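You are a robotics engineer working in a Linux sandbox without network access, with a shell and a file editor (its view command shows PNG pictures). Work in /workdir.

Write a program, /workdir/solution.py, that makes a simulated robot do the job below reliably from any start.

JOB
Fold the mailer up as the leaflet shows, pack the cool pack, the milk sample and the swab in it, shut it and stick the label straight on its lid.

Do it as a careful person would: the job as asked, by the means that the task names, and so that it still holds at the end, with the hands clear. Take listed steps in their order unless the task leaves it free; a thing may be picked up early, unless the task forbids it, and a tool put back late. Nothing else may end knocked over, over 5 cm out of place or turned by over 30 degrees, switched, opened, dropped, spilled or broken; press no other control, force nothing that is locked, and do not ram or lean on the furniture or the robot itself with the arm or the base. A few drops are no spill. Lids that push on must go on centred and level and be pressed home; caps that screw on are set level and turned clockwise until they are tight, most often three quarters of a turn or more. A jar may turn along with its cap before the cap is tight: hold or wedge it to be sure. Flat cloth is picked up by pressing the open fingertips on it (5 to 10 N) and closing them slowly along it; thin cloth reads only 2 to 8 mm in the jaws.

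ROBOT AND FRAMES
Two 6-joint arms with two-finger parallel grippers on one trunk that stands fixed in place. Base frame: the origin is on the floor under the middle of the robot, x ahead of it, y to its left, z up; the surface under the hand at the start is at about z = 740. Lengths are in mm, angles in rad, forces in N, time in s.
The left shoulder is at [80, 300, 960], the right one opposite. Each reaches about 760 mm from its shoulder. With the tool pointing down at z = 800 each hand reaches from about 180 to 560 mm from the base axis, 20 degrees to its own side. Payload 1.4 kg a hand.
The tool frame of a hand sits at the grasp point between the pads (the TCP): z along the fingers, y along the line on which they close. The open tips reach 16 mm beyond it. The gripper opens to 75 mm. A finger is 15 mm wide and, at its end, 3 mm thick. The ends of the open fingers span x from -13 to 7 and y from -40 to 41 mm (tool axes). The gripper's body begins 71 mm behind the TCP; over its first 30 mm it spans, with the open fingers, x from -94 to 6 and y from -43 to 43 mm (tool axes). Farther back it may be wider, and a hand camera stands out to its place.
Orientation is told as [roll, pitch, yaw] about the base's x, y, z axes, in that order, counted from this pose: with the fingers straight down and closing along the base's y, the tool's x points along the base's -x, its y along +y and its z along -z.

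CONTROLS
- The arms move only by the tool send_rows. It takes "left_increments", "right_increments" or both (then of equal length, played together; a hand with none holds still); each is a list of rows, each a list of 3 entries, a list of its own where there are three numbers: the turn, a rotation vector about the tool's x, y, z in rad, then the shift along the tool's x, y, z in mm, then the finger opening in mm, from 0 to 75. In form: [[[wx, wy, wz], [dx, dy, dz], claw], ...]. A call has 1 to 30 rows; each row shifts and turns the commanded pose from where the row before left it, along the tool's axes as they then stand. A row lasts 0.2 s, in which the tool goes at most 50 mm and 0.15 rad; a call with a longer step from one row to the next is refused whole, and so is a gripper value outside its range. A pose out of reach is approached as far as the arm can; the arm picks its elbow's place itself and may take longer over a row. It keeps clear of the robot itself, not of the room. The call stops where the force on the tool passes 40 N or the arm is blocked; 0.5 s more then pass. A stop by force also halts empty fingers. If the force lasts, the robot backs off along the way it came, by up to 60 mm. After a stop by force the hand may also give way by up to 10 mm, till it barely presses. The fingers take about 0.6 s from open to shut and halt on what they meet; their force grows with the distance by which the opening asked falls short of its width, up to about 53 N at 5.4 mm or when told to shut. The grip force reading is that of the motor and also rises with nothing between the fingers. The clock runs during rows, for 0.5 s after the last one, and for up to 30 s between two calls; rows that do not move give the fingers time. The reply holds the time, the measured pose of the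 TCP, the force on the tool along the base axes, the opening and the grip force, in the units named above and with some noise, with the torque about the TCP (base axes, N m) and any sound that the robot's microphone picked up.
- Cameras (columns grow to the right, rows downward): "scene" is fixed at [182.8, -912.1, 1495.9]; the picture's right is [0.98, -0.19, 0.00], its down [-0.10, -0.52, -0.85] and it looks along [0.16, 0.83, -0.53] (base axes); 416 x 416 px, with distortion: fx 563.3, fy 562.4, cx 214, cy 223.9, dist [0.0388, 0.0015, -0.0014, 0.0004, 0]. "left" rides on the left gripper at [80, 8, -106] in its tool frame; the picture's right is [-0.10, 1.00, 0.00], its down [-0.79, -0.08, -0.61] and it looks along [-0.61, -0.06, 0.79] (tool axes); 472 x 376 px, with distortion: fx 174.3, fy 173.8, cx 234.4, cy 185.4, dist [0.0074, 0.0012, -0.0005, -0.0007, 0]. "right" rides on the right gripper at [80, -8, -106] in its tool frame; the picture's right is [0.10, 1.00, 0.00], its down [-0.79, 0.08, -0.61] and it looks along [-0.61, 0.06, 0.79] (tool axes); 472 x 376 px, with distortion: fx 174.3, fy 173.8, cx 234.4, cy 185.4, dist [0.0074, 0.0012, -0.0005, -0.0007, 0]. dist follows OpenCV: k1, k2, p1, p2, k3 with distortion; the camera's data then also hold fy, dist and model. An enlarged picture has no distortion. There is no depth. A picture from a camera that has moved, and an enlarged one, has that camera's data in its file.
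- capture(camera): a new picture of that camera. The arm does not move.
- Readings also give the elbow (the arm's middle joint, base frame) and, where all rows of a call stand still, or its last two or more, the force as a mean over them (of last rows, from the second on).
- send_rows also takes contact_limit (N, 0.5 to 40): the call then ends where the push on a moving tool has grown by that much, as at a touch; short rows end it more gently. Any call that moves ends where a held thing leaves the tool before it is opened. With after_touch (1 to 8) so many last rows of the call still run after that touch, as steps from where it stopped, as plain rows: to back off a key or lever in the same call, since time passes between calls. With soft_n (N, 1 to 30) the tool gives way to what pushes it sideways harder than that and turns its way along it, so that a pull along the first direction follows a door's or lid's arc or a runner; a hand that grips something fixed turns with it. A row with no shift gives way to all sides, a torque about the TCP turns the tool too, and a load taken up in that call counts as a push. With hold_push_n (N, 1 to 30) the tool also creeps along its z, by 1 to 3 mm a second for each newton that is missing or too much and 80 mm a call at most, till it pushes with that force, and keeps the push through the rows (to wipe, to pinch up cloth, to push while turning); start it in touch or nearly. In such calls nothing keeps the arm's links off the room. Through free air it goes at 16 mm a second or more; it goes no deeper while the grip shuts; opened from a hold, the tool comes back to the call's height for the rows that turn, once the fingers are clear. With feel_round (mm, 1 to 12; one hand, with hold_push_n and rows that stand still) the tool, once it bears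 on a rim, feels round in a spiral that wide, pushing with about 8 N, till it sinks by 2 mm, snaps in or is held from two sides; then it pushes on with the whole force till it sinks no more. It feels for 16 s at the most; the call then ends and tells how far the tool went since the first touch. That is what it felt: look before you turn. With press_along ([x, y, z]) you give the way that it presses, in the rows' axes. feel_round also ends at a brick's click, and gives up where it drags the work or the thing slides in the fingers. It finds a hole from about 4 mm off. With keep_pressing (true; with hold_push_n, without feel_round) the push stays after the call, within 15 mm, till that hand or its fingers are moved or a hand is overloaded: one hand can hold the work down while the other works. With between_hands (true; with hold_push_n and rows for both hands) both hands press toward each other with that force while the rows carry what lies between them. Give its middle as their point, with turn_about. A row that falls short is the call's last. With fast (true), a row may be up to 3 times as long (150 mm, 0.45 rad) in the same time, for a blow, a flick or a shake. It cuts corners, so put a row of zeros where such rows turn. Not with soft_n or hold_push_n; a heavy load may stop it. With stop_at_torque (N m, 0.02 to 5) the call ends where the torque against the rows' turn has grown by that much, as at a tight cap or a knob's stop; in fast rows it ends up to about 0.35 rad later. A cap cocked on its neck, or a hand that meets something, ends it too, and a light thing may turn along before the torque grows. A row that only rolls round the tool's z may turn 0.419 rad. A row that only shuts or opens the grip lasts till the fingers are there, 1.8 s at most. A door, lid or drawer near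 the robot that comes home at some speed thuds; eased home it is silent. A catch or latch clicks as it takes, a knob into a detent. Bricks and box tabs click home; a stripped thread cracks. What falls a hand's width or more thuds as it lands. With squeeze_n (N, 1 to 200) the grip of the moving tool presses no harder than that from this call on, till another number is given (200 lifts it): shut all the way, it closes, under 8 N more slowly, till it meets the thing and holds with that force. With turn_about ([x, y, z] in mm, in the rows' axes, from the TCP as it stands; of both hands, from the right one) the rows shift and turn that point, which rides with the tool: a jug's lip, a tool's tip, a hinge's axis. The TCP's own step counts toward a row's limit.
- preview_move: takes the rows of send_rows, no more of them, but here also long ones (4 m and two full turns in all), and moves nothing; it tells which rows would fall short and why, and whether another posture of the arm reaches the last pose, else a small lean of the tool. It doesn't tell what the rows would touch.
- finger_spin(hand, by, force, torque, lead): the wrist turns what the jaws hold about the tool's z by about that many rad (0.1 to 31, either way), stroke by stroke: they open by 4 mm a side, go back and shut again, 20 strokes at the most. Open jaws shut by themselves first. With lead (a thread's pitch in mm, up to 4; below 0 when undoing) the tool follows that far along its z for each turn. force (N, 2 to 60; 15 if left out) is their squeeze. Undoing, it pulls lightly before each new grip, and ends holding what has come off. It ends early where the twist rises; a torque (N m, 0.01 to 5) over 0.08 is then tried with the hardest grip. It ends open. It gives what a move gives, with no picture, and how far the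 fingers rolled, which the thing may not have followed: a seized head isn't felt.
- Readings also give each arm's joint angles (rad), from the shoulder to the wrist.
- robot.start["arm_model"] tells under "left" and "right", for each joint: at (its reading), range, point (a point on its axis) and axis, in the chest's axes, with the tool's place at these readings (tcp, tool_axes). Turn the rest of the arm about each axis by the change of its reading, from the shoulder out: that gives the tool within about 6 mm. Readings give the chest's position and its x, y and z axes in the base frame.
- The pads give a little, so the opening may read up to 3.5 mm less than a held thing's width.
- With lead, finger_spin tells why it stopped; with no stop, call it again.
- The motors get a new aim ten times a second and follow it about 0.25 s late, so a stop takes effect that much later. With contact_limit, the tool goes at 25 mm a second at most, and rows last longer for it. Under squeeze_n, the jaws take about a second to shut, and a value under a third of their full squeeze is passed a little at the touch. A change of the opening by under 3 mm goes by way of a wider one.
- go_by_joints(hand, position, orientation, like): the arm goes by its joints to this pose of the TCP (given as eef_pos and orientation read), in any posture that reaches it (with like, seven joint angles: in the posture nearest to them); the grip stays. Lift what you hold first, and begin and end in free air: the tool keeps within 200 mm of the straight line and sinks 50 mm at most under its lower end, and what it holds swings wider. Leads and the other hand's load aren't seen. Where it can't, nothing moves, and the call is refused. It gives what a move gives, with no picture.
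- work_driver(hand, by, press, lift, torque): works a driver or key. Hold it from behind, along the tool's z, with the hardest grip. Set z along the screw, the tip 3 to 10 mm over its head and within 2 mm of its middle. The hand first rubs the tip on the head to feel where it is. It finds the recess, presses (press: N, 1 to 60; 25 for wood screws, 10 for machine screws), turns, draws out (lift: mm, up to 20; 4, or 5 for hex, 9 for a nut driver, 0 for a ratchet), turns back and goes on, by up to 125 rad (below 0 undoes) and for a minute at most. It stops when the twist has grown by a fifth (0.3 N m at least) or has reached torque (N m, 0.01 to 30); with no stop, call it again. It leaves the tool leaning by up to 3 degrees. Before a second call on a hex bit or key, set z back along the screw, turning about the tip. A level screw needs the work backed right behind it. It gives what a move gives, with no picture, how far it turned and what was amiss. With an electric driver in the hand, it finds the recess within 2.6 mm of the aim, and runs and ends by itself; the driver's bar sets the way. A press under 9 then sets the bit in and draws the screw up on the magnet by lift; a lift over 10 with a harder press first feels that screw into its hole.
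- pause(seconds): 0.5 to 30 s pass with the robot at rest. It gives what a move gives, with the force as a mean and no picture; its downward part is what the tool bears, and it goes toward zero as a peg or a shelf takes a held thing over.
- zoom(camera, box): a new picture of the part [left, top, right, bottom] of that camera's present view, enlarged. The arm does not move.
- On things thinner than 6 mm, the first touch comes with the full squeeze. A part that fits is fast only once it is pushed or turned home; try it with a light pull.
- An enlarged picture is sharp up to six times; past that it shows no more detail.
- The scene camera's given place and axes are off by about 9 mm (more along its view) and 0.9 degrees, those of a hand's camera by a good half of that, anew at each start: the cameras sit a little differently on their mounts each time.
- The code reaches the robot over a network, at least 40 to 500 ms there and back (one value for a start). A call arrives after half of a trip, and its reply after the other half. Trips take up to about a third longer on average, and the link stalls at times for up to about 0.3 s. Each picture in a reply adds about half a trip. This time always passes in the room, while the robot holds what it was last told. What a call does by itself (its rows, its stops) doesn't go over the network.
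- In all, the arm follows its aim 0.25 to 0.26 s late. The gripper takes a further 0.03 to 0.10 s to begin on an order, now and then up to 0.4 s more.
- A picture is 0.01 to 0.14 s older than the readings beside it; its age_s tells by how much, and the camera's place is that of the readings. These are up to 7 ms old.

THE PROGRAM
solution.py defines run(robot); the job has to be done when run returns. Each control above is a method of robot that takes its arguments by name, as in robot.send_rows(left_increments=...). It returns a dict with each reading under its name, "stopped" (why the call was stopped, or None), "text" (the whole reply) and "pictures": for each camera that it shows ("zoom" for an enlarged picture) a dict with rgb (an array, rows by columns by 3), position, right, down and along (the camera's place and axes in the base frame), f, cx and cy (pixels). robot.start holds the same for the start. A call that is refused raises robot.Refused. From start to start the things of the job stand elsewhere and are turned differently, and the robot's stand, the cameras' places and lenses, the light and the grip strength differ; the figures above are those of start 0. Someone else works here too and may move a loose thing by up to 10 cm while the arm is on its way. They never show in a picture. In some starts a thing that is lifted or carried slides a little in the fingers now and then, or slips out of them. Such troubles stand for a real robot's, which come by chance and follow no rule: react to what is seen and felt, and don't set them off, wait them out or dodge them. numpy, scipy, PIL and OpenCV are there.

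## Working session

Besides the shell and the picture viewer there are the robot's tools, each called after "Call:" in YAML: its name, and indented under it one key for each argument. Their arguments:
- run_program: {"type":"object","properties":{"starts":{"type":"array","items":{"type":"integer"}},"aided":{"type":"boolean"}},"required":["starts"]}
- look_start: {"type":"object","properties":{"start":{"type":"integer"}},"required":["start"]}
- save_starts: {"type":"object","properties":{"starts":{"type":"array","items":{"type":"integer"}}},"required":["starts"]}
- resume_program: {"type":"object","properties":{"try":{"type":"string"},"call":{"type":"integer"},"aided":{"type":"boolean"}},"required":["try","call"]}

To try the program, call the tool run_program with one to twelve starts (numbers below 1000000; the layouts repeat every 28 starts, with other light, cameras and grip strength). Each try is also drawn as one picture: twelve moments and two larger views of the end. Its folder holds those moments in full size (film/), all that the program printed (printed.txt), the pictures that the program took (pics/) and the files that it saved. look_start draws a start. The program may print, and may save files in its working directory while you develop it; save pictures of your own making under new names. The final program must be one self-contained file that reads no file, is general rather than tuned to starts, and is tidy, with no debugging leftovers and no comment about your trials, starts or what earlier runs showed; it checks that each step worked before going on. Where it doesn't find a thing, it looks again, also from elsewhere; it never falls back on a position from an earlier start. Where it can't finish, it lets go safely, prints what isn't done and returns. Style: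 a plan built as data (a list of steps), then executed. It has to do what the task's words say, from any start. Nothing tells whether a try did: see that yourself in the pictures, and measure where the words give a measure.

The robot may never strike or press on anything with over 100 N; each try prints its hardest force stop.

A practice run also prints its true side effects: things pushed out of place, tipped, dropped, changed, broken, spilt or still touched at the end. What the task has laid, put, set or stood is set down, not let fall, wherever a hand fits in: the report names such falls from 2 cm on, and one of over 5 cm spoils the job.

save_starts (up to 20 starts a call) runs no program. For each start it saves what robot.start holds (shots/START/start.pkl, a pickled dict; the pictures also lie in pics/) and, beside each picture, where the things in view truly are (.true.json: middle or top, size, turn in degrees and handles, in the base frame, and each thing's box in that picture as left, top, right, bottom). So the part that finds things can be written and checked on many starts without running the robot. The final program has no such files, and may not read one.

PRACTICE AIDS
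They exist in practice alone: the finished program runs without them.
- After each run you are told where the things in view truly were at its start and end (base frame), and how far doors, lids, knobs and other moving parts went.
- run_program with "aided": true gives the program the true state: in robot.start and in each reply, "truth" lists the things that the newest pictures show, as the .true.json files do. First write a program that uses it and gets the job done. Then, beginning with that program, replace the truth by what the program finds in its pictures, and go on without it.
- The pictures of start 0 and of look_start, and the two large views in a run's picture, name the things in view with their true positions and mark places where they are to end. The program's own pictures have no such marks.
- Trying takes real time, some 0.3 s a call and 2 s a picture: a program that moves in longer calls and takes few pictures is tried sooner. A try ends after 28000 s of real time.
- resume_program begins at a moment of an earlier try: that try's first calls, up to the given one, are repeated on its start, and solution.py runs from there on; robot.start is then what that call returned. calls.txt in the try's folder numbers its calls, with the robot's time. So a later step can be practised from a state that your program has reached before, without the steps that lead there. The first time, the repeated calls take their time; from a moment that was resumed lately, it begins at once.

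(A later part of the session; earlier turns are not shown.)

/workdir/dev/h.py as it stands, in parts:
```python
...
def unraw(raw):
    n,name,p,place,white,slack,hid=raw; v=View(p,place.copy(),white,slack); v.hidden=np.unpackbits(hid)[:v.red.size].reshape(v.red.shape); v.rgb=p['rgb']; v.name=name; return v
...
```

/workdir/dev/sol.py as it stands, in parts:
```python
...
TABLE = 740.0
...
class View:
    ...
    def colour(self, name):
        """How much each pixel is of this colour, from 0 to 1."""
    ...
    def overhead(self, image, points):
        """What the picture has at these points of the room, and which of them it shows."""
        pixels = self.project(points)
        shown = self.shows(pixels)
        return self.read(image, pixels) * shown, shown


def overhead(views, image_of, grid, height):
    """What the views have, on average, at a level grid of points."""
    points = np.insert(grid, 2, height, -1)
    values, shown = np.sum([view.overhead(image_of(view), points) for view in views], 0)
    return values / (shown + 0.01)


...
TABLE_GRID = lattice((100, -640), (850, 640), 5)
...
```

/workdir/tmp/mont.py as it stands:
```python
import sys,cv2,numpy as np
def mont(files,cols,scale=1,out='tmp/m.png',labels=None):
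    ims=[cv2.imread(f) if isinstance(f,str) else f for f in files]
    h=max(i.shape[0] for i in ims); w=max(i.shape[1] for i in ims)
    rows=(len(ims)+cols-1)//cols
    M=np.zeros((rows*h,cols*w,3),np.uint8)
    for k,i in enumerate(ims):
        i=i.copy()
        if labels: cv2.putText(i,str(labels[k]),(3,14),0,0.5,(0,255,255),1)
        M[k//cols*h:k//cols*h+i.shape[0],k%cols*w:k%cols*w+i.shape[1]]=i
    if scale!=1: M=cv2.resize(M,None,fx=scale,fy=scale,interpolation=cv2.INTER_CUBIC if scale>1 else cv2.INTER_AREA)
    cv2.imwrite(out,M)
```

Call:
run_program:
  starts: [22,18,2,9,25,20]
  aided: true

```text
start 22: the program ran to its end; ended at 212 s after 140 calls; force stops 0; side effects: none; picture: runs/055_start22/film.png
truly, at the start (base frame, mm): mailer middle [349.0, -43.0, 741.0], turned -87.0 degrees; cool pack middle [464.0, 271.0, 750.0], turned -148.0 degrees; mailer inside top [353.0, -42.0, 743.0], turned -87.0 degrees; milk sample middle [408.0, 379.0, 757.0], turned -151.0 degrees; swab middle [607.0, 174.0, 748.0], turned -168.0 degrees; label middle [401.0, -408.0, 815.0], turned -126.0 degrees; mailer left inner wall middle [339.0, 146.0, 741.0], turned to 0.0 degrees (shut 90.0, open 0.0); mailer front wall middle [260.0, -47.0, 741.0], turned to -0.0 degrees (shut 90.0, open 0.0); mailer left wall top middle [341.0, 113.0, 741.0], turned to 0.0 degrees (shut 90.0, open 0.0); mailer right front ear middle [267.0, -161.0, 741.0], turned to -0.0 degrees (shut 90.0, open 0.0); mailer left outer wall middle [343.0, 79.0, 741.0], turned to -0.0 degrees (shut 90.0, open 0.0); mailer left front ear middle [255.0, 66.0, 741.0], turned to -0.0 degrees (shut 90.0, open 0.0); mailer left back ear middle [431.0, 76.0, 741.0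], turned to 0.0 degrees (shut 90.0, open 0.0); mailer right outer wall middle [355.0, -164.0, 741.0], turned to -0.0 degrees (shut 90.0, open 0.0); mailer right wall top middle [357.0, -198.0, 741.0], turned to 0.0 degrees (shut 90.0, open 0.0); mailer back wall middle [439.0, -38.0, 741.0], turned to -0.0 degrees (shut 90.0, open 0.0)
truly, at the end (base frame, mm): mailer middle [349.0, -43.0, 741.0], turned -87.0 degrees; cool pack middle [464.0, 271.0, 750.0], turned -148.0 degrees; mailer inside top [353.0, -42.0, 743.0], turned -87.0 degrees; milk sample middle [408.0, 379.0, 757.0], turned -151.0 degrees; swab middle [607.0, 174.0, 748.0], turned -168.0 degrees; label middle [401.0, -408.0, 815.0], turned -126.0 degrees; label feeder middle [432.0, -430.0, 777.0], turned -126.0 degrees; mailer right inner wall middle [359.0, -231.0, 741.0], turned to 0.0 degrees (shut 90.0, open 0.0); black lead middle [388.0, -580.0, 743.0]; mailer right wall top middle [357.0, -198.0, 741.0], turned to 0.0 degrees (shut 90.0, open 0.0); black plug middle [507.0, -546.0, 746.0], turned -90.0 degrees; mailer right outer wall middle [355.0, -164.0, 741.0], turned to -0.0 degrees (shut 90.0, open 0.0); mailer right front ear middle [267.0, -161.0, 741.0], turned to -0.0 degrees (shut 90.0, open 0.0); mailer left inner wall middle [339.0, 146.0, 741.0], turned to 0.0 degrees (shut 90.0, open 0.0); mailer right back ear middle [443.0, -151.0, 741.0], turned to 0.0 degrees (shut 90.0, open 0.0); black plug middle [507.0, -614.0, 746.0], turned -90.0 degrees
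truly, parts that move: mailer left inner wall turns from 90 (shut) to 0 (open) degrees: 0 at the start, 0 to 0 on the way, 0 at the end; mailer front wall turns from 90 (shut) to 0 (open) degrees: -0 at the start, -0 to -0 on the way, -0 at the end; mailer left wall top turns from 90 (shut) to 0 (open) degrees: 0 at the start, 0 to 0 on the way, 0 at the end; mailer right front ear turns from 90 (shut) to 0 (open) degrees: -0 at the start, -0 to -0 on the way, -0 at the end; mailer left outer wall turns from 90 (shut) to 0 (open) degrees: -0 at the start, -0 to -0 on the way, -0 at the end; mailer left front ear turns from 90 (shut) to 0 (open) degrees: -0 at the start, -0 to -0 on the way, -0 at the end; mailer left back ear turns from 90 (shut) to 0 (open) degrees: 0 at the start, 0 to 0 on the way, 0 at the end; mailer right outer wall turns from 90 (shut) to 0 (open) degrees: -0 at the start, -0 to -0 on the way, -0 at the end

start 18: the program ran to its end; ended at 201 s after 141 calls; force stops 0; side effects: none; picture: runs/055_start18/film.png
truly, at the start (base frame, mm): mailer middle [497.0, 70.0, 741.0], turned 103.0 degrees; cool pack middle [455.0, 439.0, 750.0], turned -50.0 degrees; mailer inside top [493.0, 69.0, 743.0], turned 103.0 degrees; milk sample middle [266.0, 327.0, 757.0], turned 23.0 degrees; swab middle [613.0, 325.0, 748.0], turned 83.0 degrees; label middle [524.0, -260.0, 815.0], turned -91.0 degrees; mailer right inner wall middle [456.0, 254.0, 741.0], turned to 0.0 degrees (shut 90.0, open 0.0); mailer right wall top middle [463.0, 222.0, 741.0], turned to 0.0 degrees (shut 90.0, open 0.0); mailer right back ear middle [386.0, 162.0, 741.0], turned to 0.0 degrees (shut 90.0, open 0.0); mailer right outer wall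 middle [470.0, 189.0, 741.0], turned to -0.0 degrees (shut 90.0, open 0.0); mailer tuck flap middle [242.0, 13.0, 741.0], turned to -0.0 degrees (shut 90.0, open 0.0); mailer left lid wing middle [346.0, -68.0, 741.0], turned to 0.0 degrees (shut 90.0, open 0.0); mailer right lid wing middle [301.0, 131.0, 741.0], turned to 0.0 degrees (shut 90.0, open 0.0); mailer lid middle [324.0, 31.0, 741.0], turned to -0.0 degrees (shut 90.0, open 0.0); mailer right front ear middle [558.0, 201.0, 741.0], turned to -0.0 degrees (shut 90.0, open 0.0); mailer left back ear middle [436.0, -60.0, 741.0], turned to 0.0 degrees (shut 90.0, open 0.0)
truly, at the end (base frame, mm): mailer middle [497.0, 70.0, 741.0], turned 103.0 degrees; cool pack middle [455.0, 439.0, 750.0], turned -50.0 degrees; mailer inside top [493.0, 69.0, 743.0], turned 103.0 degrees; milk sample middle [266.0, 327.0, 757.0], turned 23.0 degrees; swab middle [613.0, 325.0, 748.0], turned 83.0 degrees; label middle [524.0, -260.0, 815.0], turned -91.0 degrees; black lead middle [338.0, -480.0, 743.0]; black plug middle [457.0, -446.0, 746.0], turned -90.0 degrees; black plug middle [457.0, -514.0, 746.0], turned -90.0 degrees; mailer right inner wall middle [456.0, 254.0, 741.0], turned to 0.0 degrees (shut 90.0, open 0.0); red lead middle [338.0, -590.0, 743.0]; red plug middle [457.0, -556.0, 746.0], turned -90.0 degrees; mailer right wall top middle [463.0, 222.0, 741.0], turned to 0.0 degrees (shut 90.0, open 0.0); mailer right back ear middle [386.0, 162.0, 741.0], turned to 0.0 degrees (shut 90.0, open 0.0); label feeder middle [562.0, -261.0, 777.0], turned -91.0 degrees; mailer right outer wall middle [470.0, 189.0, 741.0], turned to -0.0 degrees (shut 90.0, open 0.0)
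truly, parts that move: mailer right inner wall turns from 90 (shut) to 0 (open) degrees: 0 at the start, 0 to 0 on the way, 0 at the end; mailer right wall top turns from 90 (shut) to 0 (open) degrees: 0 at the start, 0 to 0 on the way, 0 at the end; mailer right back ear turns from 90 (shut) to 0 (open) degrees: 0 at the start, 0 to 0 on the way, 0 at the end; mailer right outer wall turns from 90 (shut) to 0 (open) degrees: -0 at the start, -0 to -0 on the way, -0 at the end; mailer tuck flap turns from 90 (shut) to 0 (open) degrees: -0 at the start, -0 to -0 on the way, -0 at the end; mailer left lid wing turns from 90 (shut) to 0 (open) degrees: 0 at the start, 0 to 0 on the way, 0 at the end; mailer right lid wing turns from 90 (shut) to 0 (open) degrees: 0 at the start, 0 to 0 on the way, 0 at the end; mailer lid turns from 90 (shut) to 0 (open) degrees: -0 at the start, -0 to -0 on the way, -0 at the end

start 2: the program ran to its end; ended at 237 s after 191 calls; force stops 0; side effects: none; picture: runs/055_start2/film.png
truly, at the start (base frame, mm): mailer middle [290.0, -57.0, 741.0], turned -139.0 degrees; cool pack middle [220.0, 200.0, 750.0], turned 179.0 degrees; mailer inside top [293.0, -60.0, 743.0], turned -139.0 degrees; milk sample middle [226.0, 309.0, 757.0], turned -147.0 degrees; swab middle [348.0, 208.0, 748.0], turned 150.0 degrees; label middle [239.0, -478.0, 815.0], turned -68.0 degrees; mailer back wall middle [349.0, -124.0, 741.0], turned to -0.0 degrees (shut 90.0, open 0.0); mailer right back ear middle [262.0, -198.0, 741.0], turned to 0.0 degrees (shut 90.0, open 0.0); mailer right outer wall middle [198.0, -136.0, 741.0], turned to -0.0 degrees (shut 90.0, open 0.0); mailer lid middle [406.0, -191.0, 741.0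], turned to -0.0 degrees (shut 90.0, open 0.0); mailer right lid wing middle [330.0, -258.0, 741.0], turned to 0.0 degrees (shut 90.0, open 0.0); mailer left front ear middle [318.0, 84.0, 741.0], turned to -0.0 degrees (shut 90.0, open 0.0); mailer right wall top middle [173.0, -158.0, 741.0], turned to 0.0 degrees (shut 90.0, open 0.0); mailer right inner wall middle [147.0, -180.0, 741.0], turned to 0.0 degrees (shut 90.0, open 0.0); mailer left back ear middle [434.0, -49.0, 741.0], turned to 0.0 degrees (shut 90.0, open 0.0); mailer front wall middle [232.0, 11.0, 741.0], turned to 0.0 degrees (shut 90.0, open 0.0)
truly, at the end (base frame, mm): mailer middle [290.0, -57.0, 741.0], turned -139.0 degrees; cool pack middle [220.0, 200.0, 750.0], turned 179.0 degrees; mailer inside top [293.0, -60.0, 743.0], turned -139.0 degrees; milk sample middle [226.0, 309.0, 757.0], turned -147.0 degrees; swab middle [348.0, 208.0, 748.0], turned 150.0 degrees; label middle [239.0, -478.0, 815.0], turned -68.0 degrees; label feeder middle [274.0, -464.0, 777.0], turned -68.0 degrees; mailer right lid wing middle [330.0, -258.0, 741.0], turned to 0.0 degrees (shut 90.0, open 0.0); black plug middle [357.0, -596.0, 746.0], turned -90.0 degrees; mailer tuck flap middle [461.0, -254.0, 741.0], turned to -0.0 degrees (shut 90.0, open 0.0); mailer right back ear middle [262.0, -198.0, 741.0], turned to 0.0 degrees (shut 90.0, open 0.0); mailer lid middle [406.0, -191.0, 741.0], turned to -0.0 degrees (shut 90.0, open 0.0); black lead middle [238.0, -630.0, 743.0]; black plug middle [357.0, -664.0, 746.0], turned -90.0 degrees; mailer back wall middle [349.0, -124.0, 741.0], turned to -0.0 degrees (shut 90.0, open 0.0); mailer right inner wall middle [147.0, -180.0, 741.0], turned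 to 0.0 degrees (shut 90.0, open 0.0)
truly, parts that move: mailer back wall turns from 90 (shut) to 0 (open) degrees: -0 at the start, -0 to -0 on the way, -0 at the end; mailer right back ear turns from 90 (shut) to 0 (open) degrees: 0 at the start, 0 to 0 on the way, 0 at the end; mailer right outer wall turns from 90 (shut) to 0 (open) degrees: -0 at the start, -0 to -0 on the way, -0 at the end; mailer lid turns from 90 (shut) to 0 (open) degrees: -0 at the start, -0 to -0 on the way, -0 at the end; mailer right lid wing turns from 90 (shut) to 0 (open) degrees: 0 at the start, 0 to 0 on the way, 0 at the end; mailer left front ear turns from 90 (shut) to 0 (open) degrees: -0 at the start, -0 to -0 on the way, -0 at the end; mailer right wall top turns from 90 (shut) to 0 (open) degrees: 0 at the start, 0 to 0 on the way, 0 at the end; mailer right inner wall turns from 90 (shut) to 0 (open) degrees: 0 at the start, 0 to 0 on the way, 0 at the end

start 9: the program ran to its end; ended at 194 s after 140 calls; force stops 0; side effects: none; picture: runs/055_start9/film.png
truly, at the start (base frame, mm): mailer middle [465.0, 16.0, 741.0], turned -123.0 degrees; cool pack middle [479.0, 372.0, 750.0], turned -139.0 degrees; mailer inside top [468.0, 14.0, 743.0], turned -123.0 degrees; milk sample middle [368.0, 216.0, 757.0], turned 20.0 degrees; swab middle [675.0, 188.0, 748.0], turned -82.0 degrees; label middle [496.0, -418.0, 815.0], turned -81.0 degrees; mailer right front ear middle [329.0, -32.0, 741.0], turned to -0.0 degrees (shut 90.0, open 0.0); mailer right wall top middle [381.0, -115.0, 741.0], turned to 0.0 degrees (shut 90.0, open 0.0); mailer right inner wall middle [363.0, -143.0, 741.0], turned to 0.0 degrees (shut 90.0, open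 0.0); mailer right outer wall middle [399.0, -86.0, 741.0], turned to -0.0 degrees (shut 90.0, open 0.0); mailer left front ear middle [452.0, 159.0, 741.0], turned to -0.0 degrees (shut 90.0, open 0.0); mailer front wall middle [390.0, 64.0, 741.0], turned to 0.0 degrees (shut 90.0, open 0.0); mailer right back ear middle [477.0, -128.0, 741.0], turned to 0.0 degrees (shut 90.0, open 0.0); mailer left outer wall middle [531.0, 118.0, 741.0], turned to -0.0 degrees (shut 90.0, open 0.0); mailer left wall top middle [549.0, 146.0, 741.0], turned to 0.0 degrees (shut 90.0, open 0.0); mailer left inner wall middle [567.0, 174.0, 741.0], turned to 0.0 degrees (shut 90.0, open 0.0)
truly, at the end (base frame, mm): mailer middle [465.0, 16.0, 741.0], turned -123.0 degrees; cool pack middle [479.0, 372.0, 750.0], turned -139.0 degrees; mailer inside top [468.0, 14.0, 743.0], turned -123.0 degrees; milk sample middle [368.0, 216.0, 757.0], turned 20.0 degrees; swab middle [675.0, 188.0, 748.0], turned -82.0 degrees; label middle [496.0, -418.0, 815.0], turned -81.0 degrees; label feeder middle [534.0, -411.0, 777.0], turned -81.0 degrees; black lead middle [438.0, -580.0, 743.0]; mailer right inner wall middle [363.0, -143.0, 741.0], turned to 0.0 degrees (shut 90.0, open 0.0); black plug middle [557.0, -546.0, 746.0], turned -90.0 degrees; mailer left front ear middle [452.0, 159.0, 741.0], turned to -0.0 degrees (shut 90.0, open 0.0); mailer right wall top middle [381.0, -115.0, 741.0], turned to 0.0 degrees (shut 90.0, open 0.0); mailer right back ear middle [477.0, -128.0, 741.0], turned to 0.0 degrees (shut 90.0, open 0.0); black plug middle [557.0, -614.0, 746.0], turned -90.0 degrees; mailer right outer wall middle [399.0, -86.0, 741.0], turned to -0.0 degrees (shut 90.0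, open 0.0); red lead middle [438.0, -690.0, 743.0]
truly, parts that move: mailer right front ear turns from 90 (shut) to 0 (open) degrees: -0 at the start, -0 to -0 on the way, -0 at the end; mailer right wall top turns from 90 (shut) to 0 (open) degrees: 0 at the start, 0 to 0 on the way, 0 at the end; mailer right inner wall turns from 90 (shut) to 0 (open) degrees: 0 at the start, 0 to 0 on the way, 0 at the end; mailer right outer wall turns from 90 (shut) to 0 (open) degrees: -0 at the start, -0 to -0 on the way, -0 at the end; mailer left front ear turns from 90 (shut) to 0 (open) degrees: -0 at the start, -0 to -0 on the way, -0 at the end; mailer front wall turns from 90 (shut) to 0 (open) degrees: 0 at the start, 0 to 0 on the way, 0 at the end; mailer right back ear turns from 90 (shut) to 0 (open) degrees: 0 at the start, 0 to 0 on the way, 0 at the end; mailer left outer wall turns from 90 (shut) to 0 (open) degrees: -0 at the start, -0 to -0 on the way, -0 at the end

start 25: the program ran to its end; ended at 224 s after 142 calls; force stops 0; side effects: none; picture: runs/055_start25/film.png
truly, at the start (base frame, mm): mailer middle [430.0, 83.0, 741.0], turned -113.0 degrees; cool pack middle [614.0, 325.0, 750.0], turned 0.0 degrees; mailer inside top [434.0, 81.0, 743.0], turned -113.0 degrees; milk sample middle [425.0, 420.0, 757.0], turned -167.0 degrees; swab middle [504.0, 513.0, 748.0], turned 65.0 degrees; label middle [509.0, -223.0, 815.0], turned -116.0 degrees; black lead middle [388.0, -430.0, 743.0]; mailer left front ear middle [393.0, 222.0, 741.0], turned to -0.0 degrees (shut 90.0, open 0.0); red lead middle [388.0, -540.0, 743.0]; black plug middle [507.0, -396.0, 746.0], turned -90.0 degrees; mailer left inner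 wall middle [503.0, 257.0, 741.0], turned to 0.0 degrees (shut 90.0, open 0.0); mailer left wall top middle [490.0, 226.0, 741.0], turned to 0.0 degrees (shut 90.0, open 0.0); mailer left outer wall middle [477.0, 195.0, 741.0], turned to -0.0 degrees (shut 90.0, open 0.0); black plug middle [507.0, -464.0, 746.0], turned -90.0 degrees; mailer front wall middle [348.0, 117.0, 741.0], turned to 0.0 degrees (shut 90.0, open 0.0); red plug middle [507.0, -506.0, 746.0], turned -90.0 degrees
truly, at the end (base frame, mm): mailer middle [430.0, 83.0, 741.0], turned -113.0 degrees; cool pack middle [614.0, 325.0, 750.0], turned 0.0 degrees; mailer inside top [434.0, 81.0, 743.0], turned -113.0 degrees; milk sample middle [425.0, 420.0, 757.0], turned -167.0 degrees; swab middle [504.0, 513.0, 748.0], turned 65.0 degrees; label middle [509.0, -223.0, 815.0], turned -116.0 degrees; black lead middle [388.0, -430.0, 743.0]; red lead middle [388.0, -540.0, 743.0]; black plug middle [507.0, -396.0, 746.0], turned -90.0 degrees; black plug middle [507.0, -464.0, 746.0], turned -90.0 degrees; mailer left front ear middle [393.0, 222.0, 741.0], turned to -0.0 degrees (shut 90.0, open 0.0); red plug middle [507.0, -506.0, 746.0], turned -90.0 degrees; mailer left inner wall middle [503.0, 257.0, 741.0], turned to 0.0 degrees (shut 90.0, open 0.0); label feeder middle [543.0, -239.0, 777.0], turned -116.0 degrees; mailer left wall top middle [490.0, 226.0, 741.0], turned to 0.0 degrees (shut 90.0, open 0.0); red plug middle [507.0, -574.0, 746.0], turned -90.0 degrees
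truly, parts that move: mailer left front ear turns from 90 (shut) to 0 (open) degrees: -0 at the start, -0 to -0 on the way, -0 at the end; mailer left inner wall turns from 90 (shut) to 0 (open) degrees: 0 at the start, 0 to 0 on the way, 0 at the end; mailer left wall top turns from 90 (shut) to 0 (open) degrees: 0 at the start, 0 to 0 on the way, 0 at the end; mailer left outer wall turns from 90 (shut) to 0 (open) degrees: -0 at the start, -0 to -0 on the way, -0 at the end; mailer front wall turns from 90 (shut) to 0 (open) degrees: 0 at the start, 0 to 0 on the way, 0 at the end; mailer right inner wall turns from 90 (shut) to 0 (open) degrees: 0 at the start, 0 to 0 on the way, 0 at the end; mailer right front ear turns from 90 (shut) to 0 (open) degrees: -0 at the start, -0 to -0 on the way, -0 at the end; mailer back wall turns from 90 (shut) to 0 (open) degrees: -0 at the start, -0 to -0 on the way, -0 at the end

start 20: the program ran to its end; ended at 213 s after 148 calls; force stops 0; side effects: none; picture: runs/055_start20/film.png
truly, at the start (base frame, mm): mailer middle [322.0, -101.0, 741.0], turned -90.0 degrees; cool pack middle [577.0, 114.0, 750.0], turned -100.0 degrees; mailer inside top [326.0, -101.0, 743.0], turned -90.0 degrees; milk sample middle [313.0, 180.0, 757.0], turned 135.0 degrees; swab middle [430.0, 139.0, 748.0], turned 157.0 degrees; label middle [342.0, -446.0, 815.0], turned -122.0 degrees; mailer left wall top middle [323.0, 55.0, 741.0], turned to 0.0 degrees (shut 90.0, open 0.0); mailer left front ear middle [234.0, 13.0, 741.0], turned to -0.0 degrees (shut 90.0, open 0.0); mailer left inner wall middle [323.0, 88.0, 741.0], turned to 0.0 degrees (shut 90.0, open 0.0); mailer left outer wall middle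 [323.0, 21.0, 741.0], turned to -0.0 degrees (shut 90.0, open 0.0); mailer right outer wall middle [321.0, -222.0, 741.0], turned to -0.0 degrees (shut 90.0, open 0.0); mailer front wall middle [233.0, -100.0, 741.0], turned to 0.0 degrees (shut 90.0, open 0.0); mailer right front ear middle [233.0, -214.0, 741.0], turned to -0.0 degrees (shut 90.0, open 0.0); mailer right wall top middle [321.0, -256.0, 741.0], turned to 0.0 degrees (shut 90.0, open 0.0); mailer back wall middle [412.0, -101.0, 741.0], turned to -0.0 degrees (shut 90.0, open 0.0); mailer right back ear middle [410.0, -215.0, 741.0], turned to 0.0 degrees (shut 90.0, open 0.0)
truly, at the end (base frame, mm): mailer middle [322.0, -101.0, 741.0], turned -90.0 degrees; cool pack middle [577.0, 114.0, 750.0], turned -100.0 degrees; mailer inside top [326.0, -101.0, 743.0], turned -90.0 degrees; milk sample middle [313.0, 180.0, 757.0], turned 135.0 degrees; swab middle [430.0, 139.0, 748.0], turned 157.0 degrees; label middle [342.0, -446.0, 815.0], turned -122.0 degrees; label feeder middle [374.0, -466.0, 777.0], turned -122.0 degrees; mailer right inner wall middle [321.0, -289.0, 741.0], turned to 0.0 degrees (shut 90.0, open 0.0); mailer right wall top middle [321.0, -256.0, 741.0], turned to 0.0 degrees (shut 90.0, open 0.0); mailer right outer wall middle [321.0, -222.0, 741.0], turned to -0.0 degrees (shut 90.0, open 0.0); mailer right back ear middle [410.0, -215.0, 741.0], turned to 0.0 degrees (shut 90.0, open 0.0); mailer right front ear middle [233.0, -214.0, 741.0], turned to -0.0 degrees (shut 90.0, open 0.0); black plug middle [457.0, -596.0, 746.0], turned -90.0 degrees; black lead middle [338.0, -630.0, 743.0]; mailer right lid wing middle [500.0, -204.0, 741.0], turned to 0.0 degrees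 (shut 90.0, open 0.0); black plug middle [457.0, -664.0, 746.0], turned -90.0 degrees
truly, parts that move: mailer left wall top turns from 90 (shut) to 0 (open) degrees: 0 at the start, 0 to 0 on the way, 0 at the end; mailer left front ear turns from 90 (shut) to 0 (open) degrees: -0 at the start, -0 to -0 on the way, -0 at the end; mailer left inner wall turns from 90 (shut) to 0 (open) degrees: 0 at the start, 0 to 0 on the way, 0 at the end; mailer left outer wall turns from 90 (shut) to 0 (open) degrees: -0 at the start, -0 to -0 on the way, -0 at the end; mailer right outer wall turns from 90 (shut) to 0 (open) degrees: -0 at the start, -0 to -0 on the way, -0 at the end; mailer front wall turns from 90 (shut) to 0 (open) degrees: 0 at the start, 0 to 0 on the way, 0 at the end; mailer right front ear turns from 90 (shut) to 0 (open) degrees: -0 at the start, -0 to -0 on the way, -0 at the end; mailer right wall top turns from 90 (shut) to 0 (open) degrees: 0 at the start, 0 to 0 on the way, 0 at the end
```

```bash
cd /workdir; for d in runs/055*; do echo $d; cat $d/log.txt; done; cat > tmp/sv.py <<'E'
import sys; sys.path[:0]=['/workdir/dev','/workdir/tmp']
from h import *
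from mont import mont
ims=[]
for d in sys.argv[1:]:
  for f in sorted(glob.glob(f'/workdir/runs/{d}/scan*.pkl')):
    for raw in pickle.load(open(f,'rb'))['views']:
        v=unraw(raw); im=v.rgb[...,::-1].copy(); im[cv2.Canny(v.hidden*255,1,2)>0]=(0,255,255); ims.append(im[::-1,::-1])
mont(ims,6,.6,'/workdir/tmp/m1.png')
E
python tmp/sv.py 055_start22 055_start25 055_start9
```

```text
runs/055_start18
cal 34 (16.9,7.7,0.9) [1.8 2.2 2.8 3.4]
gauge (6.1,-5.2,0.1) {'left': array([5 , 4.9, 4.8]), 'right': array([5 , 4.9, 4.8]), 'scene': array([5 , 4.9, 4.8])}
190.0 690.0 cool pack(-6.9,3.2,-0.1) milk sample(1.6,-0.9,-23.1) swab(5.9,0.9,-3.1) label(-2.7,1.1,0.9)
===== 141 t=201 cpu=44
runs/055_start2
cal 34 (4.9,-0.5,0.2) [1.4 1.9 2.8 3.2]
gauge (-6.5,-3.7,1.3) {'left': array([5 , 4.9, 4.8]), 'right': array([4.9, 4.8, 4.7]), 'scene': array([5 , 4.9, 4.8])}
110.0 825.0 cool pack(-526.8,198.3,-170.3) milk sample(-231.2,520.5,145.7) swab(1.7,-2.8,-1.3) label(485.0,-299.4,-23.3)
===== 191 t=236 cpu=46
runs/055_start20
cal 34 (0.7,-16.5,-0.6) [1.3 1.6 2 3.1]
gauge (-6.3,-0.5,-0.6) {'left': array([4.8, 4.8, 4.7]), 'right': array([4.7, 4.7, 4.6]), 'scene': array([5 , 4.9, 4.8])}
190.0 850.0 cool pack(-4.4,1.5,0.6) milk sample(-0.1,-0.7,-134.4) swab(2.0,-1.9,3.6) label(-12.8,-12.1,82.6)
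===== 148 t=212 cpu=42
runs/055_start22
cal 34 (13.1,12.4,-0.8) [0.9 1.4 1.9 3.2]
gauge (-1.7,0.9,-0.1) {'left': array([4.8, 4.8, 4.7]), 'right': array([4.7, 4.6, 4.6]), 'scene': array([5 , 4.9, 4.8])}
195.0 735.0 cool pack(-8.1,1.1,178.1) milk sample(-3.1,1.4,151.1) swab(-34.3,415.6,78.1) label(2.6,-1.5,-3.9)
===== 140 t=211 cpu=42
runs/055_start25
cal 34 (20.3,10.6,0.7) [1.1 1.6 2.1 2.8]
gauge (9.3,-3.2,-0.8) {'left': array([4.9, 4.9, 4.8]), 'right': array([4.7, 4.7, 4.6]), 'scene': array([5 , 4.9, 4.8])}
250.0 740.0 cool pack(-5.0,4.2,0.8) milk sample(2.0,-2.0,167.8) swab(14.2,4.3,-4.2) label(2.5,2.0,-3.2)
===== 142 t=224 cpu=44
runs/055_start9
cal 34 (12.5,-1.2,-2.2) [0.7 0.8 2 3.2]
gauge (0.3,-9.7,-1.6) {'left': array([4.7, 4.6, 4.5]), 'right': array([4.7, 4.6, 4.5]), 'scene': array([5 , 4.9, 4.8])}
280.0 780.0 cool pack(-2.1,-0.7,-179.4) milk sample(1.3,-0.7,-18.4) swab(84.0,86.5,173.6) label(0.7,-3.1,2.6)
===== 140 t=194 cpu=43
```

View /workdir/tmp/m1.png

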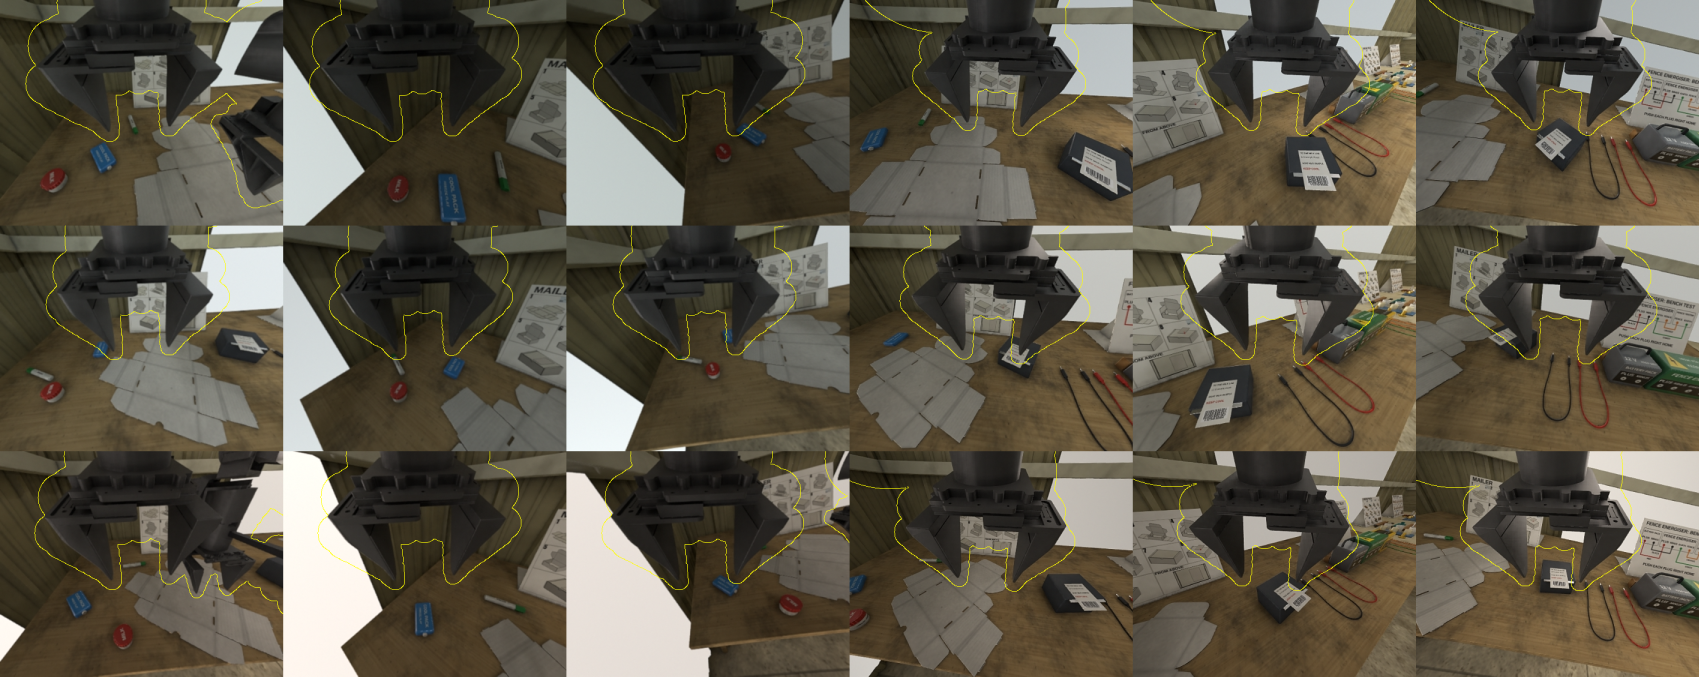

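```bash
cd /workdir && cat > tmp/t4.py <<'E'
import sys; sys.path[:0]=['/workdir/dev','/workdir/tmp']
from h import *
from mont import mont
ims=[]
for d in ('055_start2','055_start20','055_start22'):
    Vs=[unraw(r) for f in sorted(glob.glob(f'runs/{d}/scan*.pkl')) for r in pickle.load(open(f,'rb'))['views']]
    for v in Vs[::2][:3]+Vs[3:4]: ims.append(v.rgb[::-1,::-1,::-1].copy())
    ims.append(cv2.resize(np.dstack([np.exp(overhead(Vs,lambda v:getattr(v,c),TABLE_GRID,TABLE))*170 for c in('blue','green','red')]).clip(0,255).astype('u1')[::-1,::-1],None,fx=1.8,fy=1.8))
    ims.append(cv2.resize(np.dstack([overhead(Vs,lambda v:v.colour(c),TABLE_GRID,TABLE)*255 for c in('pale','dark','wood')]).clip(0,255).astype('u1')[::-1,::-1],None,fx=1.8,fy=1.8))
mont(ims,6,.6,'tmp/m1.png')
E
python tmp/t4.py; grep -c preview runs/055_start2/calls.txt runs/055_start22/calls.txt; sed -n 1,12p runs/055_start2/calls.txt | cut -c1-150
```

```text
runs/055_start2/calls.txt:96
runs/055_start22/calls.txt:44
1 0.2 s capture
2 0.6 s capture
3 0.9 s capture
4 2.1 s preview_move
5 4.4 s send_rows
6 5.7 s preview_move
7 8.9 s send_rows
8 9.1 s capture
9 10.1 s preview_move
10 13.3 s send_rows
11 13.6 s capture
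12 14.7 s preview_move
```

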